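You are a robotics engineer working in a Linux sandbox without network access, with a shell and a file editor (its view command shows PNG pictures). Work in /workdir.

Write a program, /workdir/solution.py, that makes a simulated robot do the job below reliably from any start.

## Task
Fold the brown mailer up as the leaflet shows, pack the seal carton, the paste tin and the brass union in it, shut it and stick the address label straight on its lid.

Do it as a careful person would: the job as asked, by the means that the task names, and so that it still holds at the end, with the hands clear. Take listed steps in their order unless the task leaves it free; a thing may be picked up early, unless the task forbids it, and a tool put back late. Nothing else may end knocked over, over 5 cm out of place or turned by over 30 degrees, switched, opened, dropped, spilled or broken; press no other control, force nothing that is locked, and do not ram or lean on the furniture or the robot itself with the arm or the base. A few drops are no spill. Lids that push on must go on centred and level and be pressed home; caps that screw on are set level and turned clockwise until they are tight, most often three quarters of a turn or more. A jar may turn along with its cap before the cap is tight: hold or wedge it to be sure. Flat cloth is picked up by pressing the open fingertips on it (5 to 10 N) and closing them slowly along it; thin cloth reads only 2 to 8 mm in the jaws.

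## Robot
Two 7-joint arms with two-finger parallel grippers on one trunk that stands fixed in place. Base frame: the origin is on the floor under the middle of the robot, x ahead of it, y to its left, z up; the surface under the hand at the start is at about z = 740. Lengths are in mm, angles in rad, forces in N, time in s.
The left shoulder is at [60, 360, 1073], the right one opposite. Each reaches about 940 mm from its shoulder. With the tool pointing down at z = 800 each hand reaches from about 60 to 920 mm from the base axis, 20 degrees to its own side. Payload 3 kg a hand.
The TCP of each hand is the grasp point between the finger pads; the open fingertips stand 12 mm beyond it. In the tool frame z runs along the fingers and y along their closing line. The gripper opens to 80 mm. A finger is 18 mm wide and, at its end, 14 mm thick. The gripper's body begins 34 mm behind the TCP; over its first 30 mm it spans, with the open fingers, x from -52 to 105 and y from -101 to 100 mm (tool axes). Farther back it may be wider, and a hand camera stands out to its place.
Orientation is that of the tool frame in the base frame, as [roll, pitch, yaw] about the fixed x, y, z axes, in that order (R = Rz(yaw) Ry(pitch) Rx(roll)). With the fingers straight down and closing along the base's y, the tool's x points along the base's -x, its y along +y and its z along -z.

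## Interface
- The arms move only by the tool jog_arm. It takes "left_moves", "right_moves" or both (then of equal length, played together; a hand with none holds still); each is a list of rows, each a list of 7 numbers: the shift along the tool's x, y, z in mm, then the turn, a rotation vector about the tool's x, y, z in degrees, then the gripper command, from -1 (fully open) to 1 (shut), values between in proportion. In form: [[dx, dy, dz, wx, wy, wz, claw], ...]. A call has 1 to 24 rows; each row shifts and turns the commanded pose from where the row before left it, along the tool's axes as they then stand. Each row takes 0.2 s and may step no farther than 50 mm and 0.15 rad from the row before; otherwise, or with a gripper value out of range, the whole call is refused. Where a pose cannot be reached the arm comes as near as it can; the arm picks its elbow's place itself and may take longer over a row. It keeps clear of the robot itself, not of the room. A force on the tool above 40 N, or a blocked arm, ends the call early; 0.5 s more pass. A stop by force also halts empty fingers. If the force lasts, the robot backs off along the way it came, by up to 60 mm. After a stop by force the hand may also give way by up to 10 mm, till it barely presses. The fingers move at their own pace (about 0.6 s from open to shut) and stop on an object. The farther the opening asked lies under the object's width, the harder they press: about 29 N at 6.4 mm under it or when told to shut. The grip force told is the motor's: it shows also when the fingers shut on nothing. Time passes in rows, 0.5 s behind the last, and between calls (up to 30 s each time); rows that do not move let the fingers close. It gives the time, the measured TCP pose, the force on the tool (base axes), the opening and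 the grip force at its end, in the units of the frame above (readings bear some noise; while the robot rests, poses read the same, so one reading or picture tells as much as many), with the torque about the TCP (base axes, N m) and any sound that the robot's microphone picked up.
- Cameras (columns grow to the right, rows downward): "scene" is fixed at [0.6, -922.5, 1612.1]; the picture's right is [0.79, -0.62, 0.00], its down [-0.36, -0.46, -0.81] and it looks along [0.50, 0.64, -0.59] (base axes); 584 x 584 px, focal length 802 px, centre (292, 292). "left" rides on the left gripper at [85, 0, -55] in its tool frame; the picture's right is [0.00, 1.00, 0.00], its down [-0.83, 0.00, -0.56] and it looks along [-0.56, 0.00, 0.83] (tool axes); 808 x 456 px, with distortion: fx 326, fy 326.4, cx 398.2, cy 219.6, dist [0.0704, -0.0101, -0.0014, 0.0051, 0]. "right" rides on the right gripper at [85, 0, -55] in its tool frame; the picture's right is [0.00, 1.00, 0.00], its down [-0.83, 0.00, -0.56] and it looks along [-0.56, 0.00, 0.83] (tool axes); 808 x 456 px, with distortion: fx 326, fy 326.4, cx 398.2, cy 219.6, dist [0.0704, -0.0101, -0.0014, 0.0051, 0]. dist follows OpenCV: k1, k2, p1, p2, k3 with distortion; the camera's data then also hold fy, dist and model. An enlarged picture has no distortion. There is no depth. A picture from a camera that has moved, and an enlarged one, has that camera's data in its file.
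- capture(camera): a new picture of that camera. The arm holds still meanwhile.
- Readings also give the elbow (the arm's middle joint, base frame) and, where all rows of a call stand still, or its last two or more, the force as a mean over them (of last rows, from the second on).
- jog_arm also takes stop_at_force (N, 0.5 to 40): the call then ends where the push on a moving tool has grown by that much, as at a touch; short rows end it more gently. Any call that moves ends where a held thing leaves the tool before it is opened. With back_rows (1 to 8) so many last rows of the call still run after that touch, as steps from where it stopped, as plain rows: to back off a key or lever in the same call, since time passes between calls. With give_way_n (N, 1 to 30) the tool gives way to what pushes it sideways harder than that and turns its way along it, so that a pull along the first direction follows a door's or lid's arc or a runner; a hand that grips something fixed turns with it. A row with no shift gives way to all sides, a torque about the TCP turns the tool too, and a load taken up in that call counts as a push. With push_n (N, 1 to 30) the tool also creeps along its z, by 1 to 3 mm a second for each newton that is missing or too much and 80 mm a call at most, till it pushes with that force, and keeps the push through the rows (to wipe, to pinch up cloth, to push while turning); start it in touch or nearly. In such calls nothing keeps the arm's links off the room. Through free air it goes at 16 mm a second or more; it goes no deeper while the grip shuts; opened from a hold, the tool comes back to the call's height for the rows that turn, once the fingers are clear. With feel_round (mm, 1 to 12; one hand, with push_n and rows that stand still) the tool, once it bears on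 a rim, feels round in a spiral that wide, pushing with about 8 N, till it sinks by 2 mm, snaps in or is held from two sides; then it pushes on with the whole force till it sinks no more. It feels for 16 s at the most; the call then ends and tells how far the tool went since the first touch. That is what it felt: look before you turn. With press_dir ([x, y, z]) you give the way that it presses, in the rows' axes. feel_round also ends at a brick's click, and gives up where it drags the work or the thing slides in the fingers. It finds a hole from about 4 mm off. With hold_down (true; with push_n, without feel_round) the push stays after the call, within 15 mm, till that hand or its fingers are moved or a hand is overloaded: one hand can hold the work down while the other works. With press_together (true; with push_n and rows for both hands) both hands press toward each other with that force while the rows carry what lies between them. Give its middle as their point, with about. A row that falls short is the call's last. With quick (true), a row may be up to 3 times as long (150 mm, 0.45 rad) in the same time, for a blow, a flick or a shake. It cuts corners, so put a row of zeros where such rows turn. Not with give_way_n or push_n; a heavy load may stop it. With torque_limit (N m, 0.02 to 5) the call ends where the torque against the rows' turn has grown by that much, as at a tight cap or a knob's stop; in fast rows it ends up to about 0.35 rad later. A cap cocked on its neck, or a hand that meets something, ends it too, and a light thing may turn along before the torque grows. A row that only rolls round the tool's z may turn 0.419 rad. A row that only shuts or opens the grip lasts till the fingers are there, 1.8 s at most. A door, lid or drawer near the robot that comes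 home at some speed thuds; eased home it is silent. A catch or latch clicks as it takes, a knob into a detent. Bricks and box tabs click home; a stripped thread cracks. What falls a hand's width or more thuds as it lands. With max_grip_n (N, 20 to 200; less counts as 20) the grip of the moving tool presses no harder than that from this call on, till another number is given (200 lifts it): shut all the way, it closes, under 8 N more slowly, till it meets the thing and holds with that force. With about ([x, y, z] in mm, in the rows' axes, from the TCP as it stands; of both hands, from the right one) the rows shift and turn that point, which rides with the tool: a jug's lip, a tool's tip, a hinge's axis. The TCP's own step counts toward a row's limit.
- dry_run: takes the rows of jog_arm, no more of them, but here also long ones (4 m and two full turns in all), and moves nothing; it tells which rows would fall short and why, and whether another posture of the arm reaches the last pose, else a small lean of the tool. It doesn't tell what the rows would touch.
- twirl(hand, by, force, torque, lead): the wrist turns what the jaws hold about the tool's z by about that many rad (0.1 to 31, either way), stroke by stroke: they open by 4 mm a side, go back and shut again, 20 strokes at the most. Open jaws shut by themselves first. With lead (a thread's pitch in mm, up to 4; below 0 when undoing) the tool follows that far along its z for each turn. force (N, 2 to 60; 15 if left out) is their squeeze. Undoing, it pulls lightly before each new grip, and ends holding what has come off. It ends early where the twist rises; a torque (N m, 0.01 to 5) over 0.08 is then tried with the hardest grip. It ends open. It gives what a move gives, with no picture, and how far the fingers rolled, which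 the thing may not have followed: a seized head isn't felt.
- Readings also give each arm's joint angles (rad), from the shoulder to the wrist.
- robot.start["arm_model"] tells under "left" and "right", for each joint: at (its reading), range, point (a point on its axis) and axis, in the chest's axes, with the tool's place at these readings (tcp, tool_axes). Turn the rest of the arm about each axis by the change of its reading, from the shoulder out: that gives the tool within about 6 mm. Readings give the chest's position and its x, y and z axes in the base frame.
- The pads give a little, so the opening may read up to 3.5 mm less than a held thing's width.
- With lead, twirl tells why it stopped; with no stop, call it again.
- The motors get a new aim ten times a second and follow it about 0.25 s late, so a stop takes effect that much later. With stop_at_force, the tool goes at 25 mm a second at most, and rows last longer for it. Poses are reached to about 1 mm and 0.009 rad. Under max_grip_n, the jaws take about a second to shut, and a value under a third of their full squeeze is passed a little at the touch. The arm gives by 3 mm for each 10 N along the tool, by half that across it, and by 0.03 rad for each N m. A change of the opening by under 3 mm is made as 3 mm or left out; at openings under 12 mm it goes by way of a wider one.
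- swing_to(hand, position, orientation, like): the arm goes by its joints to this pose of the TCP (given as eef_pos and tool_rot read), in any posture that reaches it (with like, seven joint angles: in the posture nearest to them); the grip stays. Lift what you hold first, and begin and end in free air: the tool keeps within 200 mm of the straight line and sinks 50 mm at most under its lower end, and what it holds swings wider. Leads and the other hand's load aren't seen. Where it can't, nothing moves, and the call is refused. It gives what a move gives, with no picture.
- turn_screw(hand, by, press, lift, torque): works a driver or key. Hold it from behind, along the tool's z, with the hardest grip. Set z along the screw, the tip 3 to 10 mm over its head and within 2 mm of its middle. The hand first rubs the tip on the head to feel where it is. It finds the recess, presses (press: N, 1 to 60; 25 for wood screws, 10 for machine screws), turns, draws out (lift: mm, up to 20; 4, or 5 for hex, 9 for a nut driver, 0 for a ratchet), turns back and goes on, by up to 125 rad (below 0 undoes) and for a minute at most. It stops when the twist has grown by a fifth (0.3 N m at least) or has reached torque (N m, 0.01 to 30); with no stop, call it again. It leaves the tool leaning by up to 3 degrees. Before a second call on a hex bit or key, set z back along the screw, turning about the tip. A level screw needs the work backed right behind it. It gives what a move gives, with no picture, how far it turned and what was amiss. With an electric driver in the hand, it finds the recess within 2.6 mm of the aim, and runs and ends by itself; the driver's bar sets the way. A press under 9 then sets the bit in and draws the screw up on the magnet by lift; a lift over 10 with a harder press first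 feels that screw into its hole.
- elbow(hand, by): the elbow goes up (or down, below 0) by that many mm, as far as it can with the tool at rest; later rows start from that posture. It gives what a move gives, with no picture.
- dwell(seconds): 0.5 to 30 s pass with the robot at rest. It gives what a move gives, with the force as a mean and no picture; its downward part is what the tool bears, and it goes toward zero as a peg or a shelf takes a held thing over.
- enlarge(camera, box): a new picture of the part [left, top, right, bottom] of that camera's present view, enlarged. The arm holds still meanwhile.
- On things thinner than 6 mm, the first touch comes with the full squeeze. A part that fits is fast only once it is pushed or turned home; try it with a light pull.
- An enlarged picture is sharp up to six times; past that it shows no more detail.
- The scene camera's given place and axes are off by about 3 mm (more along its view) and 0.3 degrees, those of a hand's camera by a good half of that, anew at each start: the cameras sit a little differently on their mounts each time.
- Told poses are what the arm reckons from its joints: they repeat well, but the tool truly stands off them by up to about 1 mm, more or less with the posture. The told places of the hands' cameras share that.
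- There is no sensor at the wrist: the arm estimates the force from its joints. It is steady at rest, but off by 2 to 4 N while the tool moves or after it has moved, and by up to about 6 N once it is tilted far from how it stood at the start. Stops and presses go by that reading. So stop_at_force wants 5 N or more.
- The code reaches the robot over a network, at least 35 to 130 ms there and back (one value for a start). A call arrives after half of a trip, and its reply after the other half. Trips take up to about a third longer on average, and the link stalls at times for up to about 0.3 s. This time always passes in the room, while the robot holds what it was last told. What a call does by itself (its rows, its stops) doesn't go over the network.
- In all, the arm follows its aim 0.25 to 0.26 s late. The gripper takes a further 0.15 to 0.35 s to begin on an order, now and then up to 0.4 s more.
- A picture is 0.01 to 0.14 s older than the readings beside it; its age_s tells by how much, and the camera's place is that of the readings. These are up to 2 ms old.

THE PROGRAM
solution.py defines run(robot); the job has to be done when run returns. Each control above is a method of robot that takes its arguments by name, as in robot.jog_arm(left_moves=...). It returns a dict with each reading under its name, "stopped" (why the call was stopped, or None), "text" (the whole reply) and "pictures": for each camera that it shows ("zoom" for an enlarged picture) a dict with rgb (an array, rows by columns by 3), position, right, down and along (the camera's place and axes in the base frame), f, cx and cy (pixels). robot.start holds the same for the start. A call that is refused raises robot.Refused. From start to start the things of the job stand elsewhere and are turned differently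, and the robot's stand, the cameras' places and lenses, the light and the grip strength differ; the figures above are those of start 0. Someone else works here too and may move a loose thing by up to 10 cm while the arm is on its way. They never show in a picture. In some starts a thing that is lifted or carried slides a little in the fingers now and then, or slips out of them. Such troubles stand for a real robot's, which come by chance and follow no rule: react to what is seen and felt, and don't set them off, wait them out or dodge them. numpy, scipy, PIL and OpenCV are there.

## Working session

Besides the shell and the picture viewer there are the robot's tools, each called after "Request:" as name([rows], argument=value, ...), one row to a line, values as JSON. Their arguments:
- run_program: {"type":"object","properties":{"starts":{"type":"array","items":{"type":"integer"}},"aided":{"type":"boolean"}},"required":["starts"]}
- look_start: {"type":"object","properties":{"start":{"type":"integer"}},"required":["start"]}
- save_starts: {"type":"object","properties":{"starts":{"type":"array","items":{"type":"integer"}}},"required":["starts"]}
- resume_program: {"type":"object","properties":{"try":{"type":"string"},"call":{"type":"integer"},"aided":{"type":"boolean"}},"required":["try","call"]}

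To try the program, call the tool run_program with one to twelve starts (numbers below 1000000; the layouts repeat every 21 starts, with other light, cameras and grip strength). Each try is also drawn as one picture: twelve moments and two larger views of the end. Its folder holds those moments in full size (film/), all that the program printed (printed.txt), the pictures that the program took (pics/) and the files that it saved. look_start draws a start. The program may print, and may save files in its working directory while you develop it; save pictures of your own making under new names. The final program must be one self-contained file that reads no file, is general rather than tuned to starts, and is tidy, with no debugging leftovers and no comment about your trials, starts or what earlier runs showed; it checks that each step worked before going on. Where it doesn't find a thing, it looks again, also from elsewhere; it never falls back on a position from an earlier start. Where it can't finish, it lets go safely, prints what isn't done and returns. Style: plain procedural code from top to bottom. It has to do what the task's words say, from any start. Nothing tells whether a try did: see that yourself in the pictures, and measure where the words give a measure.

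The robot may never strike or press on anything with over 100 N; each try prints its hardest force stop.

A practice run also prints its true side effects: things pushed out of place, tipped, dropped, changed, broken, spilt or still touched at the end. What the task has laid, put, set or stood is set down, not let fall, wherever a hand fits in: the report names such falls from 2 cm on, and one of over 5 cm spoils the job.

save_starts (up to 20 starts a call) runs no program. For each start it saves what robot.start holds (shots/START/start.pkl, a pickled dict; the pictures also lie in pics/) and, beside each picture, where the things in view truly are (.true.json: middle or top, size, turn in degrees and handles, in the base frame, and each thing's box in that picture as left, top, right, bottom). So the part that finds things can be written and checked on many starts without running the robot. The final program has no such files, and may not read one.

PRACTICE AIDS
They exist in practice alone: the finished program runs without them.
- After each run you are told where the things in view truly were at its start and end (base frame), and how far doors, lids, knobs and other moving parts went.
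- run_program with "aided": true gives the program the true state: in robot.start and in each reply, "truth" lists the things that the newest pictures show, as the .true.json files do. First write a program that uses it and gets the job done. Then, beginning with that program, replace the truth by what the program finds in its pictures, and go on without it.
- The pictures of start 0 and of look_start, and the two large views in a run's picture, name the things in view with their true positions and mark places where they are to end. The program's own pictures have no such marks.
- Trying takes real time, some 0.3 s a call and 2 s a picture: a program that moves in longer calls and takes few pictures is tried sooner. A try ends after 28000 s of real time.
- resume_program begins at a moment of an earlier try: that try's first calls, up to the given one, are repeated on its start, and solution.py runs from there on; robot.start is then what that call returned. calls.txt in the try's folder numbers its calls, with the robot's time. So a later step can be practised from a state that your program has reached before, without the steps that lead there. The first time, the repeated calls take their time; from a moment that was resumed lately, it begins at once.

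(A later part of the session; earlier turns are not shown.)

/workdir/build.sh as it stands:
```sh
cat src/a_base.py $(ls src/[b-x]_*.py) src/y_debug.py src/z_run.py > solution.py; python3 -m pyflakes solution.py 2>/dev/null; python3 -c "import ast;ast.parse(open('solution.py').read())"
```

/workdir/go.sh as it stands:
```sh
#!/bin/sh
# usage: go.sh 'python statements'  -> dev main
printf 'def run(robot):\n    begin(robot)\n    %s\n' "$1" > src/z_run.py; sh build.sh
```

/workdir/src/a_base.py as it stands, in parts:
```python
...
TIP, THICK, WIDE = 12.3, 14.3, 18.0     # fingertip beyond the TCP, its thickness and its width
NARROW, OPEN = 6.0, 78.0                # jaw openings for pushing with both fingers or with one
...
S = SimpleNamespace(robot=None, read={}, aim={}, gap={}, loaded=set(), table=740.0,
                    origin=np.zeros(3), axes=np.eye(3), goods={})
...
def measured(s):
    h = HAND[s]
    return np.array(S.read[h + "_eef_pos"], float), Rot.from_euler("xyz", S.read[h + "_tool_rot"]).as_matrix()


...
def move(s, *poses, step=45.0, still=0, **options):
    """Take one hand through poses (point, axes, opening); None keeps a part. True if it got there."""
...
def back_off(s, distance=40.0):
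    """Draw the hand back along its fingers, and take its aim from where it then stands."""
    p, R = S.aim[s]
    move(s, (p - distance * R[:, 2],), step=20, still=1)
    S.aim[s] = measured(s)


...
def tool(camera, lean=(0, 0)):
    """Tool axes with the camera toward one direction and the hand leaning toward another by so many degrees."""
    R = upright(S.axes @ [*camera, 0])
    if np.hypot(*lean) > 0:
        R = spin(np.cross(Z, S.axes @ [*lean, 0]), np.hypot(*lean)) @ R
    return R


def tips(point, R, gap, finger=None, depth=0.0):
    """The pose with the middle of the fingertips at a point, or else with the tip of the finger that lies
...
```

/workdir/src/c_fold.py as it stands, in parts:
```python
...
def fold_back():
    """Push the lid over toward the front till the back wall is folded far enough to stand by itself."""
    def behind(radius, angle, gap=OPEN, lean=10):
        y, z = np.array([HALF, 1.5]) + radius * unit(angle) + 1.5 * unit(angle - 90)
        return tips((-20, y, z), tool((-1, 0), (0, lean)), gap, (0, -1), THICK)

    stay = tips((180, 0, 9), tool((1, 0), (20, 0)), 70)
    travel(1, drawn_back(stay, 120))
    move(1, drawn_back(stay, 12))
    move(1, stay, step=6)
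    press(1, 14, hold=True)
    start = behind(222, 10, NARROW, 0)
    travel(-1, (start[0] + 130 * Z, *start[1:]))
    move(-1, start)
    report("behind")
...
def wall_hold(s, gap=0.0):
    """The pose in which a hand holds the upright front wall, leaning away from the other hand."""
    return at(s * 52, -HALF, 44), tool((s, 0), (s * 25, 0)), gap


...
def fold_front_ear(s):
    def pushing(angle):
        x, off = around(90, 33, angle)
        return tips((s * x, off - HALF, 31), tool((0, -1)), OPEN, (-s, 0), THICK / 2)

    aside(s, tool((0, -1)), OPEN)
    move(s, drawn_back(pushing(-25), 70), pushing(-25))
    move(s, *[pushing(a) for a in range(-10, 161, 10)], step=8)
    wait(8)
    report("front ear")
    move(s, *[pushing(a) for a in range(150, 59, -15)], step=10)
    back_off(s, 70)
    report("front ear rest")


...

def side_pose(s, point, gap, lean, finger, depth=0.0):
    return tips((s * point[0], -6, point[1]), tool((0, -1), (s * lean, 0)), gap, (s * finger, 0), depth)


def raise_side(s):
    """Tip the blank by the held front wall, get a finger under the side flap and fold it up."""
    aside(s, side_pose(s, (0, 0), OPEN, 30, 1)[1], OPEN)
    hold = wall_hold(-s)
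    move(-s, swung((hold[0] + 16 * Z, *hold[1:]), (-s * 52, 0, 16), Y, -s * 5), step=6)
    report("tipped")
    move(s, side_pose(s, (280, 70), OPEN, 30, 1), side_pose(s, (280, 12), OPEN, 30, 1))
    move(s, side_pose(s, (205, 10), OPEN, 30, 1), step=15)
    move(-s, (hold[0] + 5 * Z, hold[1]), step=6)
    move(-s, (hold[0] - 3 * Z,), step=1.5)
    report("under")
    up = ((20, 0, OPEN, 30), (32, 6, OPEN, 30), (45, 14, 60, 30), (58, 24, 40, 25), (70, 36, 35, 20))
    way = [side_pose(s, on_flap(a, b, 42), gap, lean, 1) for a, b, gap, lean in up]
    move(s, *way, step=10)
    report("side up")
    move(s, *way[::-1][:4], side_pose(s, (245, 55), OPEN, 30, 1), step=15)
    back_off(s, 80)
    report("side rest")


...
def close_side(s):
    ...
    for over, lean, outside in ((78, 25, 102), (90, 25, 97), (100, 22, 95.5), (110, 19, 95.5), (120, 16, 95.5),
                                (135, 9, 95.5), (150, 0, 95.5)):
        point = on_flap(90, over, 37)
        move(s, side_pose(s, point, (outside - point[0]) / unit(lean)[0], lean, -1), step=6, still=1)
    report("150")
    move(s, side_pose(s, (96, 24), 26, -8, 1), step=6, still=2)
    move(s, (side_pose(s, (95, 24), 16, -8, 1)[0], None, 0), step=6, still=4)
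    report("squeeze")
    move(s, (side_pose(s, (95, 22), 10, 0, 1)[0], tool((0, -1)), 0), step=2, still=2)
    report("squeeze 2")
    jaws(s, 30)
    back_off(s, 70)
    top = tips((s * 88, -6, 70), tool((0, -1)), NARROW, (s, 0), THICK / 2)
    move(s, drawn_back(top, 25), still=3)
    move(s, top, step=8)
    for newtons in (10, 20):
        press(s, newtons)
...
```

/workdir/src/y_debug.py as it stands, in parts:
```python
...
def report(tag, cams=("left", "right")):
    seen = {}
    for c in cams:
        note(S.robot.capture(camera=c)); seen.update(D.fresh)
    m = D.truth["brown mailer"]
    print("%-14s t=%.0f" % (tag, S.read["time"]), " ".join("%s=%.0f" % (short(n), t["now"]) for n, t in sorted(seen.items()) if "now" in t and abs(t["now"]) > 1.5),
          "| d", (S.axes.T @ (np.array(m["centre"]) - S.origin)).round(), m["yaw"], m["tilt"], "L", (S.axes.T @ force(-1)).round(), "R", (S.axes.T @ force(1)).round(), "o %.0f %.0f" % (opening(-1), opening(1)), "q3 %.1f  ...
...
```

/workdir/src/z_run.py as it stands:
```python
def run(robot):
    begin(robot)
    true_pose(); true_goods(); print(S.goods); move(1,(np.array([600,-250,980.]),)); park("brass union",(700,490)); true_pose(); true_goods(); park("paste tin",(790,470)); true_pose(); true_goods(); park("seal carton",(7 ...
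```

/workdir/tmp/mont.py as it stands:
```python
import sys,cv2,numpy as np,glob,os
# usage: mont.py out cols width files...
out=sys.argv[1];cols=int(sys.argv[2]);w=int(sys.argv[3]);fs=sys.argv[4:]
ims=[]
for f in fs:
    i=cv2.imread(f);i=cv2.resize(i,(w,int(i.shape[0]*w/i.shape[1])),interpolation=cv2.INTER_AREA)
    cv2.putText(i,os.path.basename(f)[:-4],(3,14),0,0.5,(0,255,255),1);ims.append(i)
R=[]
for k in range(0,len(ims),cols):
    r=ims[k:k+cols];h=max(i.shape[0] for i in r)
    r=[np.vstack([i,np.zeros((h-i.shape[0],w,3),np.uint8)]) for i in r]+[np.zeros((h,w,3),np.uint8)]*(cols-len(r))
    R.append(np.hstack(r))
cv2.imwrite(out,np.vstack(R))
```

Request:
run_program(starts=[5], aided=true)

```text
start 5: the program ran to its end; ended at 341 s after 233 calls; force stops 1, the hardest at 40 N; side effects: spk mailer front is still touched; picture: runs/037_start5/film.png
truly, at the start (base frame, mm): brown mailer middle [568.0, 37.0, 741.0], turned -88.0 degrees; seal carton middle [861.0, 227.0, 748.0], turned 61.0 degrees; brown mailer inside top [572.0, 37.0, 743.0], turned -88.0 degrees; paste tin middle [662.0, 410.0, 748.0], turned -124.0 degrees; brass union middle [528.0, 280.0, 748.0], turned 19.0 degrees; address label middle [795.0, -230.0, 815.0], turned -116.0 degrees; brown mailer right inner wall middle [574.0, -150.0, 741.0], turned to 0.0 degrees (shut 90.0, open 0.0); brown mailer right wall top middle [573.0, -118.0, 741.0], turned to 0.0 degrees (shut 90.0, open 0.0); brown mailer right back ear middle [653.0, -74.0, 741.0], turned to 0.0 degrees (shut 90.0, open 0.0); brown mailer right outer wall middle [572.0, -86.0, 741.0], turned to -0.0 degrees (shut 90.0, open 0.0); brown mailer left inner wall middle [561.0, 223.0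, 741.0], turned to 0.0 degrees (shut 90.0, open 0.0); brown mailer left wall top middle [563.0, 192.0, 741.0], turned to 0.0 degrees (shut 90.0, open 0.0); brown mailer right lid wing middle [735.0, -61.0, 741.0], turned to 0.0 degrees (shut 90.0, open 0.0); brown mailer left front ear middle [483.0, 147.0, 741.0], turned to -0.0 degrees (shut 90.0, open 0.0); label feeder middle [836.0, -250.0, 777.0], turned -116.0 degrees; brown mailer left outer wall middle [564.0, 159.0, 741.0], turned to -0.0 degrees (shut 90.0, open 0.0)
truly, at the end (base frame, mm): brown mailer middle [562.0, 153.0, 742.0], turned -90.0 degrees; seal carton middle [760.0, 384.0, 748.0], turned 61.0 degrees; paste tin middle [790.0, 471.0, 749.0], turned -124.0 degrees; brass union middle [700.0, 490.0, 748.0], turned 19.0 degrees; address label middle [795.0, -230.0, 815.0], turned -116.0 degrees; brown mailer left front ear middle [531.0, 241.0, 769.0], turned to 93.6 degrees (shut 90.0, open 0.0); brown mailer front wall middle [508.0, 153.0, 770.0], turned to 89.9 degrees (shut 90.0, open 0.0); brown mailer left outer wall middle [561.0, 275.0, 742.0], turned to 0.1 degrees (shut 90.0, open 0.0); brown mailer left back ear middle [600.0, 242.0, 775.0], turned to 92.5 degrees (shut 90.0, open 0.0); brown mailer left wall top middle [561.0, 308.0, 742.0], turned to -0.0 degrees (shut 90.0, open 0.0); brown mailer back wall middle [624.0, 153.0, 769.0], turned to 73.3 degrees (shut 90.0, open 0.0); brown mailer right front ear middle [532.0, 64.0, 769.0], turned to 92.5 degrees (shut 90.0, open 0.0); brown mailer left inner wall middle [561.0, 340.0, 742.0], turned to -0.0 degrees (shut 90.0, open 0.0); brown mailer lid middle [647.0, 154.0, 847.0], turned to -0.3 degrees (shut 90.0, open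 0.0); brown mailer left lid wing middle [646.0, 257.0, 847.0], turned to 0.5 degrees (shut 90.0, open 0.0); brown mailer right inner wall middle [563.0, -34.0, 742.0], turned to 0.1 degrees (shut 90.0, open 0.0)
truly, parts that move: brown mailer right inner wall turns from 90 (shut) to 0 (open) degrees: 0 at the start, 0 to 0.5 on the way, 0.1 at the end; brown mailer right wall top turns from 90 (shut) to 0 (open) degrees: 0 at the start, -0.1 to 0.3 on the way, -0.1 at the end; brown mailer right back ear turns from 90 (shut) to 0 (open) degrees: 0 at the start, -27.8 to 159.7 on the way, 93.8 at the end; brown mailer right outer wall turns from 90 (shut) to 0 (open) degrees: -0 at the start, -1 to 0.8 on the way, 0 at the end; brown mailer left inner wall turns from 90 (shut) to 0 (open) degrees: 0 at the start, 0 to 0 on the way, -0 at the end; brown mailer left wall top turns from 90 (shut) to 0 (open) degrees: 0 at the start, -0.1 to 0 on the way, -0 at the end; brown mailer right lid wing turns from 90 (shut) to 0 (open) degrees: 0 at the start, 0 to 0 on the way, 0 at the end; brown mailer left front ear turns from 90 (shut) to 0 (open) degrees: -0 at the start, -0 to 158.4 on the way, 93.6 at the end
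40 N (the reading err [-1.1  0.  -2.7] [] [ 0.1  0.6  0.5  2.3  0.3  0.1 -1.4]
behind         t=139 f=67 | d [-1.  1.  2.] -92.0 0 L [ 0. -0.  1.] R [ 6. -3. 10.] o 6 70 q3 0.4 0.5
40             t=143 f=67 lid=4 | d [-1. -2.  2.] -91.0 0 L [-2.  2.  1.] R [ 6. -4. 12.] o 6 70 q3 0.4 0.5
139            t=151 b=138 LbE=-4 RbE=-4 | d [-1.  2.  1.] -92.0 0 L [ 0. -2.  8.] R [ 4. -2. 11.] o 79 70 q3 0.5 0.5
overfold       t=164 b=148 f=67 LbE=-28 RbE=-28 | d [-1.  2.  1.] -92.0 0 L [-0. -3. 12.] R [ 4. -2. 13.] o 79 70 q3 0.4 0.5
back rest      t=180 LbE=-13 RbE=-13 | d [-3. -7.  1.] -90.0 0 L [0. 0. 0.] R [ 0.  1. -1.] o 78 70 q3 0.4 0.7
pose [489.  138.7] -90.0
wall taken     t=191 b=85 f=89 RbE=-13 | d [-0.  2.  2.] -90.0 0 L [ 0. -0.  1.] R [ 2. -1.  4.] o 78 3 q3 0.4 0.4
pose [561.8 150. ] -90.0
front ear      t=214 b=81 f=90 LbE=-13 LfE=158 | d [-0. -1.  2.] -90.0 0 L [-0.  0.  1.] R [ 2. -1.  0.] o 78 3 q3 0.2 0.2
front ear rest t=218 b=81 f=90 LfE=94 RbE=-13 | d [1. 0. 2.] -90.0 0 L [-0. -0.  0.] R [ 3. -1.  1.] o 78 3 q3 0.3 0.2
pulled         t=230 b=89 f=90 LbE=69 LfE=94 | d [1. 0. 2.] -90.0 0 L [-0.  1.  0.] R [2. 1. 0.] o 78 3 q3 0.7 0.2
pull rest      t=240 b=86 f=90 LbE=37 LfE=94 | d [1. 0. 2.] -90.0 0 L [-0. -2.  0.] R [2. 0. 3.] o 78 3 q3 0.4 0.2
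back ear       t=252 b=72 f=89 LbE=157 LfE=94 | d [1. 0. 2.] -90.0 0 L [-2. -0.  0.] R [2. 0. 3.] o 78 3 q3 0.3 0.2
back ear rest  t=257 b=72 f=90 LbE=93 LfE=94 | d [1. 0. 2.] -90.0 0 L [-1. -0. -0.] R [2. 0. 2.] o 78 3 q3 0.2 0.2
pose [562.3 149. ] -89.7
wall taken     t=276 b=73 f=90 LbE=92 LfE=94 | d [-4. -0.  1.] -90.0 0 L [ 1. -1.  9.] R [ 2. -1. -0.] o 3 40 q3 0.4 0.1
pose [561.7 152.7] -89.5
front ear      t=294 b=73 f=90 LbE=92 LfE=94 RbE=-13 RfE=156 | d [-0.  0.  1.] -90.0 0 L [-0. -2. 10.] R [ 4. -0.  1.] o 3 78 q3 0.4 -0.2
front ear rest t=298 b=73 f=90 LbE=92 LfE=94 RfE=92 | d [-0.  0.  1.] -90.0 0 L [-1. -1.  9.] R [4. 2. 0.] o 3 78 q3 0.4 -0.3
pulled         t=311 b=90 f=90 LbE=92 LfE=94 RbE=68 RfE=92 | d [ 1. -1.  2.] -90.0 0 L [-1. -1. 10.] R [4. 1. 0.] o 3 78 q3 0.4 0.4
pull rest      t=320 b=88 f=90 LbE=92 LfE=94 RbE=36 | d [-0.  0.  1.] -90.0 0 L [-1. -2. 10.] R [ 1. -2.  3.] o 3 78 q3 0.4 -0.5
back ear       t=333 b=74 f=90 LbE=92 LfE=94 RbE=159 RfE=92 | d [-0.  0.  1.] -89.0 0 L [-1. -2.  8.] R [-0. -1.  1.] o 3 78 q3 0.4 -0.6
back ear rest  t=337 f=90 LbE=92 LfE=94 RbE=94 RfE=92 | d [-0.  0.  2.] -90.0 0 L [-1. -2. 10.] R [-0.  0.  1.] o 3 78 q3 0.4 -0.7
pose [561.6 152.9] -89.8
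```

```bash
cd /workdir; head -24 runs/037_start5/printed.txt | cut -c1-260; tail -14 runs/037_start5/calls.txt | tr '\n' ';'; grep -n . runs/037_start5/joints.txt | awk 'NR%12==0' | cut -c1-100
```

```text
pose [568.  37.] -88.2
{'seal carton': (array([861., 227.]), 61.0), 'paste tin': (array([662., 410.]), -124.0), 'brass union': (array([528., 280.]), 19.0)}
picked         t=8  | d [0. 0. 1.] -88.0 0 L [-1. -0.  1.] R [ 2. -2. -1.] o 18 80 q3 0.1 0.1
pose [567.9  37.1] -88.0
picked         t=22  | d [0. 0. 1.] -88.0 0 L [-0.  0. -0.] R [ 3.  0. -0.] o 48 80 q3 0.1 0.1
pose [567.9  37.1] -88.0
picked         t=37  | d [0. 0. 1.] -88.0 0 L [-0. -1.  2.] R [ 3. -1. -2.] o 58 80 q3 0.2 0.1
pose [568.  37.] -88.2
pose [513.8 106. ] -90.7
pose [495.2 137.4] -91.8
held           t=80  | d [ 0. -0.  2.] -92.0 0 L [-3. -0. 12.] R [ 1. -1.  1.] o 14 80 q3 0.7 0.1
fork           t=92 f=17 | d [ 0. -0.  3.] -92.0 1 L [-3. -1. 12.] R [-6.  2.  2.] o 14 3 q3 0.7 -0.3
base up        t=99 b=56 f=18 | d [ 2. 23. 47.] -92.0 56 L [-1. -2. 12.] R [-0. -2.  1.] o 14 3 q3 0.7 0.1
base down      t=108 b=25 f=17 | d [2. 1. 3.] -93.0 1 L [0. 0. 1.] R [-6.  1.  3.] o 14 3 q3 1.0 -0.3
front up       t=117 b=24 f=117 | d [1. 3. 2.] -92.0 1 L [-0. -0.  1.] R [ 5. -0.  1.] o 14 3 q3 1.0 0.5
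front rest     t=126  | d [1. 1. 3.] -92.0 2 L [-0. -0.  0.] R [ 1. -3. -1.] o 14 40 q3 1.0 -0.2
pose [496.3 135.7] -92.1
  !! right t=132 stopped in row 3 (right hand): the force on the tool passed its limit at 40 N (the reading err [-1.1  0.  -2.7] [] [ 0.1  0.6  0.5  2.3  0.3  0.1 -1.4]
behind         t=139 f=67 | d [-1.  1.  2.] -92.0 0 L [ 0. -0.  1.] R [ 6. -3. 10.] o 6 70 q3 0.4 0.5
40             t=143 f=67 lid=4 | d [-1. -2.  2.] -91.0 0 L [-2.  2.  1.] R [ 6. -4. 12.] o 6 70 q3 0.4 0.5
139            t=151 b=138 LbE=-4 RbE=-4 | d [-1.  2.  1.] -92.0 0 L [ 0. -2.  8.] R [ 4. -2. 11.] o 79 70 q3 0.5 0.5
overfold       t=164 b=148 f=67 LbE=-28 RbE=-28 | d [-1.  2.  1.] -92.0 0 L [-0. -3. 12.] R [ 4. -2. 13.] o 79 70 q3 0.4 0.5
back rest      t=180 LbE=-13 RbE=-13 | d [-3. -7.  1.] -90.0 0 L [0. 0. 0.] R [ 0.  1. -1.] o 78 70 q3 0.4 0.7
pose [489.  138.7] -90.0
220 320.2 s capture;221 324.4 s jog_arm;222 333.0 s dwell;223 333.1 s capture;224 333.2 s capture;225 335.8 s jog_arm;226 337.4 s jog_arm;227 337.5 s capture;228 337.6 s capture;229 338.6 s jog_arm;230 340.5 s jog_arm;231 340.7 s capture;232 340.8 s capture;233 340.9 s capture;12:18.1 [-0.2  0.7  0.1  2.  -0.1  0.5  0.1] [ 0.1  0.1  0.1  2.2 -0.   0.9  0.2]
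24:40.6 [-0.3  0.9  0.3  1.7 -0.2  0.4 -0.5] [ 0.1  0.1  0.1  2.2 -0.   0.9  0.2]
36:61.2 [-0.6  0.1  0.5  2.4  0.1  0.5 -0.7] [ 0.7  0.8  0.1  1.8 -0.1  0.6  0.9]
48:88.6 [-0.5  0.8  0.7  2.1 -0.4  0.6 -2.8] [ 1.5  0.8 -0.3  2.1 -1.7  1.   1.3]
60:119.2 [-1.2  0.3  1.   2.4 -0.1  0.8 -3.3] [ 0.9  0.5 -0.   2.2 -0.9  0.3  0.2]
72:142.8 [-0.   0.7  0.4  1.6 -0.4  0.9 -1.1] [ 0.1  0.6  0.5  2.3  0.3  0.1 -1.4]
84:180.1 [-0.5  0.2  0.4  2.4 -0.1  0.7 -1.6] [-0.1  0.3  0.7  2.5  0.4  0.2 -1.4]
96:200.6 [-0.1  0.3  0.2  2.6 -0.2  0.2  0.3] [ 0.6  0.7  0.2  2.   0.7  0.2 -1.5]
108:234.8 [-0.8  0.3  0.6  2.3  0.5  0.7 -2.1] [ 0.6  0.7  0.2  2.   0.7  0.2 -1.5]
120:264.8 [-0.1  0.2  0.1  2.5  1.2 -0.  -1.2] [ 0.2  0.3  0.1  2.3  0.8  0.5 -1.9]
132:298.5 [-0.1  0.4  0.4  2.4  1.   0.3 -2.2] [ 0.9  0.5 -0.3  2.1  0.2  0.6  0.5]
144:333.0 [-0.1  0.4  0.4  2.4  1.   0.3 -2.2] [ 1.3  0.9 -0.6  1.9  0.6  0.2  0.4]
```

```bash
cd /workdir; python3 - <<'E'
s=open('src/c_fold.py').read()
s=s.replace("stay = tips((180, 0, 9), tool((1, 0), (20, 0)), 70)","stay = tips((180, 0, 14), tool((1, 0), (20, 0)), 70)")
open('src/c_fold.py','w').write(s)
E
./go.sh 'true_pose(); raise_side(1); stand_back_wall(1); close_side(1); aside(1); true_pose()'
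```

```text
(no output)
```

Request:
resume_program(try="037_start5", call=230, aided=true)

```text
start 5: the program ran to its end; ended at 416 s after 71 calls; force stops 1, the hardest at 40 N; side effects: spk mailer front is still touched; picture: runs/038_start5/film.png
truly, at the start (base frame, mm): brown mailer middle [568.0, 37.0, 741.0], turned -88.0 degrees; seal carton middle [861.0, 227.0, 748.0], turned 61.0 degrees; brown mailer inside top [572.0, 37.0, 743.0], turned -88.0 degrees; paste tin middle [662.0, 410.0, 748.0], turned -124.0 degrees; brass union middle [528.0, 280.0, 748.0], turned 19.0 degrees; address label middle [795.0, -230.0, 815.0], turned -116.0 degrees; brown mailer right inner wall middle [574.0, -150.0, 741.0], turned to 0.0 degrees (shut 90.0, open 0.0); brown mailer right wall top middle [573.0, -118.0, 741.0], turned to 0.0 degrees (shut 90.0, open 0.0); brown mailer right back ear middle [653.0, -74.0, 741.0], turned to 0.0 degrees (shut 90.0, open 0.0); brown mailer right outer wall middle [572.0, -86.0, 741.0], turned to -0.0 degrees (shut 90.0, open 0.0); brown mailer left inner wall middle [561.0, 223.0, 741.0], turned to 0.0 degrees (shut 90.0, open 0.0); brown mailer left wall top middle [563.0, 192.0, 741.0], turned to 0.0 degrees (shut 90.0, open 0.0); brown mailer right lid wing middle [735.0, -61.0, 741.0], turned to 0.0 degrees (shut 90.0, open 0.0); brown mailer left front ear middle [483.0, 147.0, 741.0], turned to -0.0 degrees (shut 90.0, open 0.0); label feeder middle [836.0, -250.0, 777.0], turned -116.0 degrees; brown mailer left outer wall middle [564.0, 159.0, 741.0], turned to -0.0 degrees (shut 90.0, open 0.0)
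truly, at the end (base frame, mm): brown mailer middle [561.0, 154.0, 742.0], turned -90.0 degrees; seal carton middle [760.0, 384.0, 748.0], turned 61.0 degrees; paste tin middle [790.0, 471.0, 749.0], turned -124.0 degrees; brass union middle [700.0, 490.0, 748.0], turned 19.0 degrees; address label middle [795.0, -230.0, 815.0], turned -116.0 degrees; brown mailer left front ear middle [531.0, 242.0, 769.0], turned to 93.6 degrees (shut 90.0, open 0.0); brown mailer front wall middle [508.0, 154.0, 770.0], turned to 90.1 degrees (shut 90.0, open 0.0); brown mailer left back ear middle [592.0, 243.0, 770.0], turned to 92.4 degrees (shut 90.0, open 0.0); brown mailer left outer wall middle [561.0, 276.0, 742.0], turned to 0.7 degrees (shut 90.0, open 0.0); brown mailer back wall middle [616.0, 154.0, 771.0], turned to 87.7 degrees (shut 90.0, open 0.0); brown mailer left wall top middle [561.0, 309.0, 742.0], turned to 0.0 degrees (shut 90.0, open 0.0); brown mailer lid middle [618.0, 154.0, 851.0], turned to 1.4 degrees (shut 90.0, open 0.0); brown mailer left lid wing middle [618.0, 257.0, 852.0], turned to 0.5 degrees (shut 90.0, open 0.0); brown mailer right front ear middle [531.0, 65.0, 769.0], turned to 91.7 degrees (shut 90.0, open 0.0); brown mailer left inner wall middle [561.0, 341.0, 743.0], turned to -0.0 degrees (shut 90.0, open 0.0); brown mailer right back ear middle [592.0, 66.0, 770.0], turned to 93.7 degrees (shut 90.0, open 0.0)
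truly, parts that move: brown mailer right inner wall turns from 90 (shut) to 0 (open) degrees: 0 at the start, -0.3 to 0.5 on the way, -0.1 at the end; brown mailer right wall top turns from 90 (shut) to 0 (open) degrees: 0 at the start, -0.5 to 0.3 on the way, 0.1 at the end; brown mailer right back ear turns from 90 (shut) to 0 (open) degrees: 0 at the start, -27.8 to 159.7 on the way, 93.7 at the end; brown mailer right outer wall turns from 90 (shut) to 0 (open) degrees: -0 at the start, -1 to 1.6 on the way, 0.8 at the end; brown mailer left inner wall turns from 90 (shut) to 0 (open) degrees: 0 at the start, 0 to 0 on the way, -0 at the end; brown mailer left wall top turns from 90 (shut) to 0 (open) degrees: 0 at the start, -0.1 to 0 on the way, 0 at the end; brown mailer right lid wing turns from 90 (shut) to 0 (open) degrees: 0 at the start, 0 to 0 on the way, 0 at the end; brown mailer left front ear turns from 90 (shut) to 0 (open) degrees: -0 at the start, -0 to 158.4 on the way, 93.6 at the end
pose [561.6 152.9] -89.8
tipped         t=344 b=73 f=83 LbE=92 LfE=94 RbE=94 RfE=92 | d [-5. -2.  8.] -90.0 7 L [ 1. -0. -0.] R [ 2. -2. -2.] o 5 78 q3 0.4 -0.1
under          t=351 b=73 f=90 LbE=92 LfE=94 RbE=94 RfE=92 | d [-1. -1.  2.] -90.0 0 L [ 1. -3. 16.] R [2. 2. 1.] o 3 78 q3 0.4 0.0
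side up        t=355 b=73 f=90 LbE=92 LfE=94 RbE=94 RfE=92 | d [-1. -1.  2.] -90.0 0 L [ 1. -3. 17.] R [ 3. -1.  0.] o 3 35 q3 0.4 -0.2
side rest      t=360 b=73 f=90 LbE=92 LfE=94 RfE=92 | d [-1. -1.  2.] -90.0 0 L [ 1. -3. 17.] R [ 3. -1. -0.] o 3 78 q3 0.4 -0.1
erect          t=369 b=92 f=90 LbE=92 LfE=94 lid=3 tuck flap=2 | d [-1. -1.  2.] -90.0 0 L [-2. -4. 16.] R [ 3.  3. -1.] o 3 78 q3 0.4 -0.3
over           t=383 f=90 LbE=92 LfE=94 RbE=94 RfE=92 | d [-1. -1.  2.] -90.0 0 L [ 2. -3. 14.] R [2. 0. 0.] o 3 55 q3 0.4 -0.2
150            t=393 b=88 f=90 LbE=92 LfE=94 RbE=94 RfE=92 | d [-1. -1.  2.] -90.0 0 L [ 1. -4. 15.] R [2. 0. 1.] o 3 29 q3 0.4 -0.2
squeeze        t=396 b=88 f=90 LbE=92 LfE=94 RbE=94 RfE=92 | d [-1.  0.  2.] -90.0 0 L [-0. -2. 14.] R [ 3. -0.  1.] o 3 4 q3 0.4 -0.1
squeeze 2      t=398 b=88 f=90 LbE=92 LfE=94 RbE=94 RfE=90 | d [-1. -1.  1.] -90.0 0 L [-0. -3. 15.] R [-2.  1. -1.] o 3 3 q3 0.4 -0.1
top            t=406 b=88 f=90 LbE=92 LfE=94 RbE=94 RfE=90 | d [-1. -1.  2.] -90.0 0 L [ 0. -3. 14.] R [ 2. -0.  0.] o 3 6 q3 0.4 -0.1
top            t=408 b=88 f=93 LbE=92 LfE=94 RbE=94 RfE=92 | d [-1. -1.  1.] -90.0 0 L [ 1.  5. 12.] R [ 6. -3. 19.] o 3 6 q3 0.4 -0.1
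side done      t=414 b=88 f=90 LbE=92 LfE=94 RbE=94 RfE=92 | d [-1. -1.  2.] -90.0 0 L [-3. -3. 13.] R [-1. -0. -1.] o 3 6 q3 0.4 -0.1
pose [561.3 153.9] -89.9
```

```bash
cd /workdir; ls runs/038_start5/pics | grep png | head -12 | tr '\n' ' '; python3 tmp/mont.py tmp/a.png 2 700 $(ls runs/038_start5/pics/*.png | sed -n 4,7p); head -20 runs/038_start5/calls.txt | tr '\n' ';'
```

```text
267_scene.png 268_left.png 269_right.png 272_left.png 273_right.png 278_left.png 279_right.png 281_left.png 282_right.png 286_left.png 287_right.png 292_left.png 1 0.1 s capture;2 0.2 s capture;3 0.3 s capture;4 1.3 s jog_arm;5 2.9 s jog_arm;6 4.3 s jog_arm;7 7.5 s jog_arm;8 8.5 s jog_arm;9 11.1 s jog_arm;10 12.3 s jog_arm;11 14.1 s jog_arm;12 15.2 s jog_arm;13 15.3 s capture;14 15.4 s capture;15 15.7 s capture;16 16.7 s jog_arm;17 18.1 s jog_arm;18 21.1 s jog_arm;19 22.2 s jog_arm;20 23.8 s jog_arm;
```

View /workdir/tmp/a.png

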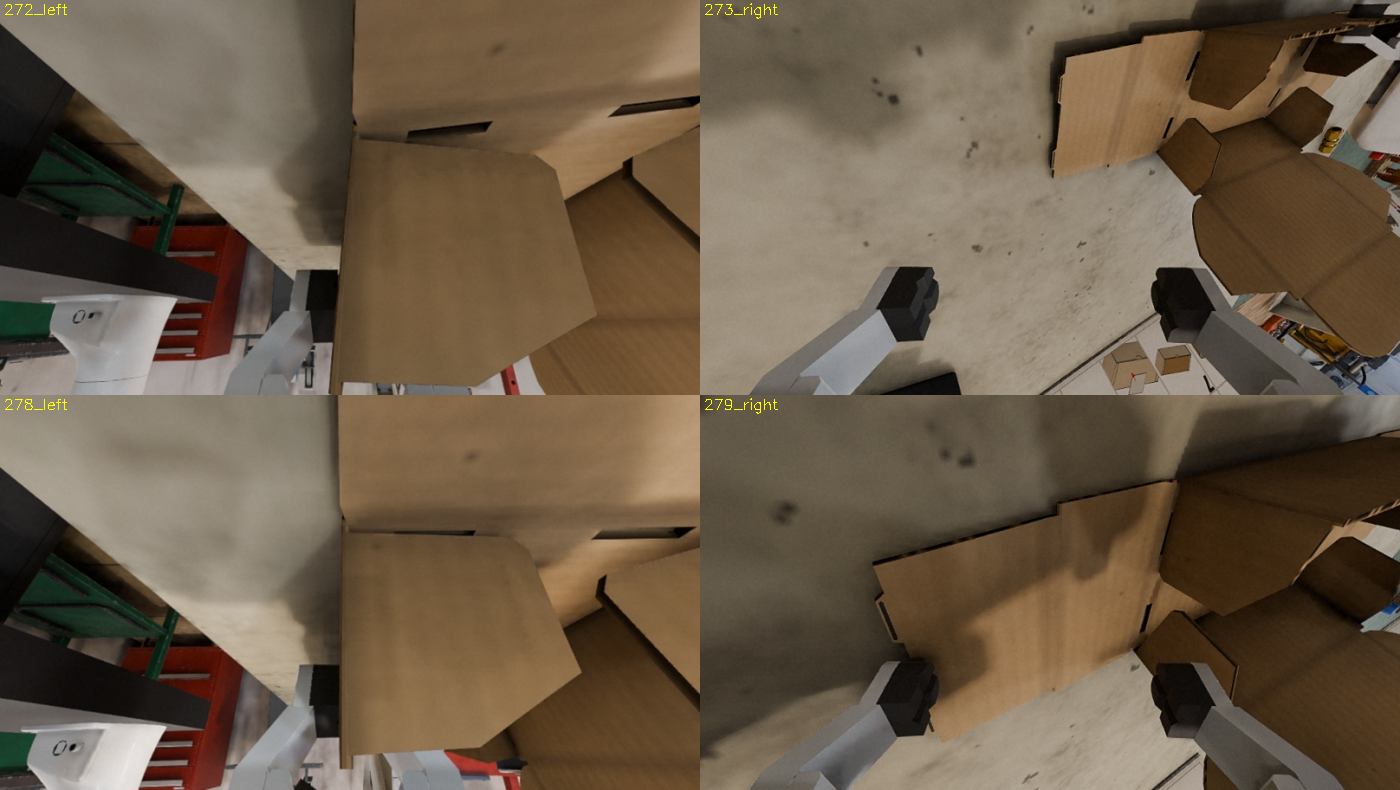

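```bash
cd /workdir; python3 - <<'E'
s=open('src/c_fold.py').read()
s=s.replace('''def side_pose(s, point, gap, lean, finger, depth=0.0):
    return tips((s * point[0], -6, point[1]),''','''def side_pose(s, point, gap, lean, finger, depth=0.0, y=-6):
    return tips((s * point[0], y, point[1]),''')
a=s.index("    hold = wall_hold(-s)\n");b=s.index('    report("under")')
s=s[:a]+'''    hold = wall_hold(-s)
    move(-s, (hold[0] + S.axes @ [0, 4, 32], hold[1]), step=6)
    report("tipped")
    move(s, side_pose(s, (250, 70), OPEN, 30, 1, y=-28), side_pose(s, (240, 12), OPEN, 30, 1, y=-28))
    move(s, side_pose(s, (203, 11), OPEN, 30, 1, y=-28), step=15)
    move(-s, (hold[0] + 5 * Z,), step=6)
    move(-s, (hold[0] - 2 * Z,), step=1.5)
'''+s[b:]
open('src/c_fold.py','w').write(s)
E
sh build.sh
```

```text
(no output)
```

Request:
resume_program(try="037_start5", call=230, aided=true)

```text
start 5: the program ran to its end; ended at 417 s after 71 calls; force stops 0; side effects: spk mailer front is still touched; picture: runs/039_start5/film.png
truly, at the start (base frame, mm): brown mailer middle [568.0, 37.0, 741.0], turned -88.0 degrees; seal carton middle [861.0, 227.0, 748.0], turned 61.0 degrees; brown mailer inside top [572.0, 37.0, 743.0], turned -88.0 degrees; paste tin middle [662.0, 410.0, 748.0], turned -124.0 degrees; brass union middle [528.0, 280.0, 748.0], turned 19.0 degrees; address label middle [795.0, -230.0, 815.0], turned -116.0 degrees; brown mailer right inner wall middle [574.0, -150.0, 741.0], turned to 0.0 degrees (shut 90.0, open 0.0); brown mailer right wall top middle [573.0, -118.0, 741.0], turned to 0.0 degrees (shut 90.0, open 0.0); brown mailer right back ear middle [653.0, -74.0, 741.0], turned to 0.0 degrees (shut 90.0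, open 0.0); brown mailer right outer wall middle [572.0, -86.0, 741.0], turned to -0.0 degrees (shut 90.0, open 0.0); brown mailer left inner wall middle [561.0, 223.0, 741.0], turned to 0.0 degrees (shut 90.0, open 0.0); brown mailer left wall top middle [563.0, 192.0, 741.0], turned to 0.0 degrees (shut 90.0, open 0.0); brown mailer right lid wing middle [735.0, -61.0, 741.0], turned to 0.0 degrees (shut 90.0, open 0.0); brown mailer left front ear middle [483.0, 147.0, 741.0], turned to -0.0 degrees (shut 90.0, open 0.0); label feeder middle [836.0, -250.0, 777.0], turned -116.0 degrees; brown mailer left outer wall middle [564.0, 159.0, 741.0], turned to -0.0 degrees (shut 90.0, open 0.0)
truly, at the end (base frame, mm): brown mailer middle [562.0, 155.0, 741.0], turned -90.0 degrees; seal carton middle [760.0, 384.0, 748.0], turned 61.0 degrees; paste tin middle [790.0, 471.0, 749.0], turned -124.0 degrees; brass union middle [700.0, 490.0, 748.0], turned 19.0 degrees; address label middle [795.0, -230.0, 815.0], turned -116.0 degrees; brown mailer left front ear middle [532.0, 243.0, 769.0], turned to 93.6 degrees (shut 90.0, open 0.0); brown mailer front wall middle [508.0, 155.0, 770.0], turned to 89.9 degrees (shut 90.0, open 0.0); brown mailer left back ear middle [593.0, 244.0, 770.0], turned to 92.5 degrees (shut 90.0, open 0.0); brown mailer left outer wall middle [562.0, 277.0, 742.0], turned to 0.1 degrees (shut 90.0, open 0.0); brown mailer back wall middle [616.0, 155.0, 771.0], turned to 87.9 degrees (shut 90.0, open 0.0); brown mailer left wall top middle [562.0, 310.0, 742.0], turned to -0.0 degrees (shut 90.0, open 0.0); brown mailer lid middle [618.0, 155.0, 851.0], turned to 1.4 degrees (shut 90.0, open 0.0); brown mailer left lid wing middle [618.0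, 258.0, 852.0], turned to 0.5 degrees (shut 90.0, open 0.0); brown mailer right front ear middle [532.0, 66.0, 769.0], turned to 92.5 degrees (shut 90.0, open 0.0); brown mailer left inner wall middle [562.0, 341.0, 742.0], turned to -0.0 degrees (shut 90.0, open 0.0); brown mailer right inner wall middle [562.0, 55.0, 801.0], turned to 64.6 degrees (shut 90.0, open 0.0)
truly, parts that move: brown mailer right inner wall turns from 90 (shut) to 0 (open) degrees: 0 at the start, 0 to 114.8 on the way, 64.6 at the end; brown mailer right wall top turns from 90 (shut) to 0 (open) degrees: 0 at the start, -0.1 to 98.7 on the way, 49.8 at the end; brown mailer right back ear turns from 90 (shut) to 0 (open) degrees: 0 at the start, 0 to 107 on the way, 93.8 at the end; brown mailer right outer wall turns from 90 (shut) to 0 (open) degrees: -0 at the start, -0 to 90.5 on the way, 51.8 at the end; brown mailer left inner wall turns from 90 (shut) to 0 (open) degrees: 0 at the start, 0 to 0 on the way, -0 at the end; brown mailer left wall top turns from 90 (shut) to 0 (open) degrees: 0 at the start, 0 to 0 on the way, -0 at the end; brown mailer right lid wing turns from 90 (shut) to 0 (open) degrees: 0 at the start, 0 to 0 on the way, 0 at the end; brown mailer left front ear turns from 90 (shut) to 0 (open) degrees: -0 at the start, -0 to 93.6 on the way, 93.6 at the end
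pose [561.6 152.9] -89.8
tipped         t=345 b=73 f=74 LbE=92 LfE=94 RfE=92 | d [-1.  0. 16.] -90.0 16 L [ 1. -1.  0.] R [ 1. -1. -2.] o 3 78 q3 0.3 -0.1
under          t=351 b=74 f=90 LbE=92 LfE=94 RbE=94 RfE=92 Rinner=4 Router=8 Rtop=4 | d [-1.  0.  2.] -90.0 0 L [ 2. -1. 14.] R [ 3.  0. -0.] o 3 78 q3 0.3 0.0
side up        t=356 f=90 LbE=92 LfE=94 RbE=94 RfE=92 Rinner=6 Router=79 Rtop=7 | d [-2.  0.  2.] -90.0 0 L [ 1. -2. 14.] R [ 4. -2. -1.] o 3 35 q3 0.3 -0.2
side rest      t=361 b=74 f=90 LbE=92 LfE=94 RfE=92 | d [-2.  0.  2.] -90.0 0 L [ 0. -3. 13.] R [ 1. -1. -1.] o 3 78 q3 0.3 -0.1
erect          t=370 b=92 f=90 LbE=92 LfE=94 lid=4 tuck flap=2 | d [-1.  0.  2.] -90.0 0 L [-1. -3. 12.] R [1. 2. 2.] o 3 78 q3 0.3 -0.3
over           t=382 f=90 LbE=92 LfE=94 RbE=94 RfE=92 Rinner=12 Router=90 Rtop=52 | d [-1.  0.  2.] -90.0 0 L [-0. -2. 14.] R [4. 2. 2.] o 3 55 q3 0.3 -0.2
150            t=392 b=88 f=90 LbE=92 LfE=94 RbE=92 RfE=91 Rinner=51 Router=90 Rtop=98 | d [-1.  0.  1.] -90.0 0 L [-1. -3. 14.] R [ 0. -1.  2.] o 3 29 q3 0.3 -0.2
squeeze        t=397 b=88 f=90 LbE=92 LfE=94 RbE=90 RfE=90 Rinner=110 Router=90 Rtop=70 | d [-2.  0.  1.] -90.0 0 L [-1. -1. 12.] R [ 4. -0.  8.] o 3 11 q3 0.3 -0.1
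squeeze 2      t=399 b=88 f=90 LbE=92 LfE=94 RbE=90 RfE=90 Rinner=115 Router=90 Rtop=65 | d [-2.  0.  1.] -90.0 0 L [-1. -2. 14.] R [-5.  1.  6.] o 3 9 q3 0.3 -0.1
top            t=407 f=90 LbE=92 LfE=94 RbE=95 RfE=92 Rinner=71 Router=53 Rtop=49 | d [-2.  0.  1.] -90.0 0 L [-1. -1. 10.] R [ 4. -5. 10.] o 3 6 q3 0.3 -0.1
top            t=409 f=90 LbE=92 LfE=94 RbE=102 RfE=100 Rinner=82 Router=55 Rtop=39 | d [-2.  0.  1.] -90.0 0 L [-1. -1. 11.] R [ 4. -8. 19.] o 3 6 q3 0.3 -0.1
side done      t=414 b=88 f=90 LbE=92 LfE=94 RfE=92 Rinner=65 Router=52 Rtop=50 | d [-2.  0.  1.] -90.0 0 L [-4. -2. 10.] R [4. 1. 0.] o 3 6 q3 0.3 -0.1
pose [561.7 154.9] -90.1
```

```bash
cd /workdir; sed -n 36,56p runs/039_start5/calls.txt | tr '\n' ';'; cat > src/x_try.py <<'E'


def trial():
    s = 1
    for n in (10, 18, 26):
        move(s, still=6, push_n=n, max_grip_n=20); report("p%d" % n); print(S.axes.T @ (measured(s)[0] + TIP * measured(s)[1][:, 2] - S.origin))
    move(s, (None, None, 30), still=3, max_grip_n=200)
    back_off(s, 60); report("off")
E
./go.sh 'true_pose(); trial()'
```

```text
36 43.6 s capture;37 43.7 s capture;38 45.5 s jog_arm;39 47.7 s jog_arm;40 48.9 s jog_arm;41 49.9 s jog_arm;42 51.7 s jog_arm;43 55.3 s jog_arm;44 57.7 s jog_arm;45 57.8 s capture;46 57.9 s capture;47 58.0 s capture;48 59.0 s jog_arm;49 60.2 s jog_arm;50 61.2 s jog_arm;51 63.0 s jog_arm;52 64.8 s jog_arm;53 67.2 s jog_arm;54 67.3 s capture;55 67.4 s capture;56 67.5 s capture;
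```

```bash
cd /workdir; cat > tmp/call.sh <<'E'
#!/bin/sh
# last jog call at or before time $2 in run number $1
awk -v t=$2 '$4=="jog_arm" && $2<=t+0.6 {l=$0} END{print l}' /workdir/runs/$1_*/calls.txt
E
chmod +x tmp/call.sh; tmp/call.sh 039 397
```

```text
276 396.8 s jog_arm
```

Request:
resume_program(try="039_start5", call=276, aided=true)

```text
start 5: the program ran to its end; ended at 408 s after 16 calls; force stops 0; side effects: spk mailer front is still touched; picture: runs/040_start5/film.png
truly, at the start (base frame, mm): brown mailer middle [568.0, 37.0, 741.0], turned -88.0 degrees; seal carton middle [861.0, 227.0, 748.0], turned 61.0 degrees; brown mailer inside top [572.0, 37.0, 743.0], turned -88.0 degrees; paste tin middle [662.0, 410.0, 748.0], turned -124.0 degrees; brass union middle [528.0, 280.0, 748.0], turned 19.0 degrees; address label middle [795.0, -230.0, 815.0], turned -116.0 degrees; brown mailer right inner wall middle [574.0, -150.0, 741.0], turned to 0.0 degrees (shut 90.0, open 0.0); brown mailer right wall top middle [573.0, -118.0, 741.0], turned to 0.0 degrees (shut 90.0, open 0.0); brown mailer right back ear middle [653.0, -74.0, 741.0], turned to 0.0 degrees (shut 90.0, open 0.0); brown mailer right outer wall middle [572.0, -86.0, 741.0], turned to -0.0 degrees (shut 90.0, open 0.0); brown mailer left inner wall middle [561.0, 223.0, 741.0], turned to 0.0 degrees (shut 90.0, open 0.0); brown mailer left wall top middle [563.0, 192.0, 741.0], turned to 0.0 degrees (shut 90.0, open 0.0); brown mailer right lid wing middle [735.0, -61.0, 741.0], turned to 0.0 degrees (shut 90.0, open 0.0); brown mailer left front ear middle [483.0, 147.0, 741.0], turned to -0.0 degrees (shut 90.0, open 0.0); label feeder middle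 [836.0, -250.0, 777.0], turned -116.0 degrees; brown mailer left outer wall middle [564.0, 159.0, 741.0], turned to -0.0 degrees (shut 90.0, open 0.0)
truly, at the end (base frame, mm): brown mailer middle [562.0, 155.0, 742.0], turned -90.0 degrees; seal carton middle [760.0, 384.0, 748.0], turned 61.0 degrees; brown mailer inside top [566.0, 155.0, 743.0], turned -90.0 degrees; paste tin middle [790.0, 471.0, 749.0], turned -124.0 degrees; brass union middle [700.0, 490.0, 748.0], turned 19.0 degrees; address label middle [795.0, -230.0, 815.0], turned -116.0 degrees; brown mailer right wall top middle [561.0, 65.0, 800.0], turned to 79.8 degrees (shut 90.0, open 0.0); brown mailer left front ear middle [532.0, 243.0, 769.0], turned to 93.6 degrees (shut 90.0, open 0.0); brown mailer right inner wall middle [561.0, 69.0, 772.0], turned to 99.4 degrees (shut 90.0, open 0.0); brown mailer front wall middle [508.0, 155.0, 770.0], turned to 90.0 degrees (shut 90.0, open 0.0); brown mailer right outer wall middle [561.0, 61.0, 771.0], turned to 89.6 degrees (shut 90.0, open 0.0); brown mailer right front ear middle [531.0, 65.0, 769.0], turned to 89.5 degrees (shut 90.0, open 0.0); brown mailer right back ear middle [592.0, 65.0, 770.0], turned to 89.5 degrees (shut 90.0, open 0.0); brown mailer right lid wing middle [617.0, 52.0, 852.0], turned to 0.0 degrees (shut 90.0, open 0.0); brown mailer left back ear middle [593.0, 244.0, 770.0], turned to 92.5 degrees (shut 90.0, open 0.0); brown mailer left outer wall middle [562.0, 277.0, 742.0], turned to 0.1 degrees (shut 90.0, open 0.0)
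truly, parts that move: brown mailer right inner wall turns from 90 (shut) to 0 (open) degrees: 0 at the start, 0 to 110.2 on the way, 99.4 at the end; brown mailer right wall top turns from 90 (shut) to 0 (open) degrees: 0 at the start, -0.1 to 98.7 on the way, 79.8 at the end; brown mailer right back ear turns from 90 (shut) to 0 (open) degrees: 0 at the start, 0 to 93.7 on the way, 89.5 at the end; brown mailer right outer wall turns from 90 (shut) to 0 (open) degrees: -0 at the start, -0 to 90.5 on the way, 89.6 at the end; brown mailer left inner wall turns from 90 (shut) to 0 (open) degrees: 0 at the start, 0 to 0 on the way, -0 at the end; brown mailer left wall top turns from 90 (shut) to 0 (open) degrees: 0 at the start, 0 to 0 on the way, -0 at the end; brown mailer right lid wing turns from 90 (shut) to 0 (open) degrees: 0 at the start, 0 to 0 on the way, 0 at the end; brown mailer left front ear turns from 90 (shut) to 0 (open) degrees: -0 at the start, -0 to 93.6 on the way, 93.6 at the end
pose [562.2 155.2] -90.0
p10            t=399 b=88 f=90 LbE=92 LfE=94 RbE=90 RfE=90 Rinner=109 Router=90 Rtop=71 | d [ 0. -0.  1.] -90.0 0 L [-2. -1. 12.] R [ 5. -1. 10.] o 3 11 q3 0.3 -0.1
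[90.5 -5.6 25.7]
p18            t=401 b=88 f=90 LbE=92 LfE=94 RbE=90 RfE=90 Rinner=105 Router=90 Rtop=75 | d [ 0. -0.  1.] -90.0 0 L [-2. -1. 12.] R [ 8. -4. 18.] o 3 11 q3 0.3 -0.1
[90.2 -5.6 25.3]
    heard: click, click
p26            t=403 b=88 f=90 LbE=92 LfE=94 RbE=90 RfE=90 Rinner=101 Router=90 Rtop=80 | d [ 0. -0.  1.] -90.0 0 L [-2. -1. 12.] R [ 7. -6. 24.] o 3 11 q3 0.3 -0.1
[90.2 -5.  21.5]
off            t=408 f=90 LbE=92 LfE=94 RbE=90 RfE=90 Rinner=99 Router=90 Rtop=80 | d [ 0. -0.  2.] -90.0 0 L [-1.  0. 11.] R [ 3.  0. -1.] o 3 30 q3 0.3 0.1
```

```bash
cd /workdir; rm -f src/x_try.py; python3 - <<'E'
s=open('src/c_fold.py').read()
a=s.index("    move(s, (side_pose(s, (95, 22), 10, 0, 1)[0]");b=s.index("    back_off(s, 70)\n    top =")
s=s[:a]+'''    for newtons in (18, 28):
        move(s, still=7, push_n=newtons, max_grip_n=20)
    report("squeeze 2")
    move(s, (None, None, 30), still=3, max_grip_n=200)
'''+s[b:]
open('src/c_fold.py','w').write(s)
E
grep -n "squeeze" -A3 src/c_fold.py | tail -16
./go.sh 'true_pose(); raise_side(1); stand_back_wall(1); close_side(1); aside(1); leave_front_wall(-1); true_pose(); take_front_wall(1,0); true_pose(); raise_side(-1); close_side(-1); aside(-1); leave_front_wall(1); true_pose(); report("end")'
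```

```text
204:    """Roll the side flap over the ears, squeeze its tabs to their slots and press them home."""
205-    def inner(point, gap, lean):
206-        return side_pose(s, point, gap, lean, -1, THICK)
207-
--
220:    report("squeeze")
221-    for newtons in (18, 28):
222-        move(s, still=7, push_n=newtons, max_grip_n=20)
223:    report("squeeze 2")
224-    move(s, (None, None, 30), still=3, max_grip_n=200)
225-    back_off(s, 70)
226-    top = tips((s * 88, -6, 70), tool((0, -1)), NARROW, (s, 0), THICK / 2)
```

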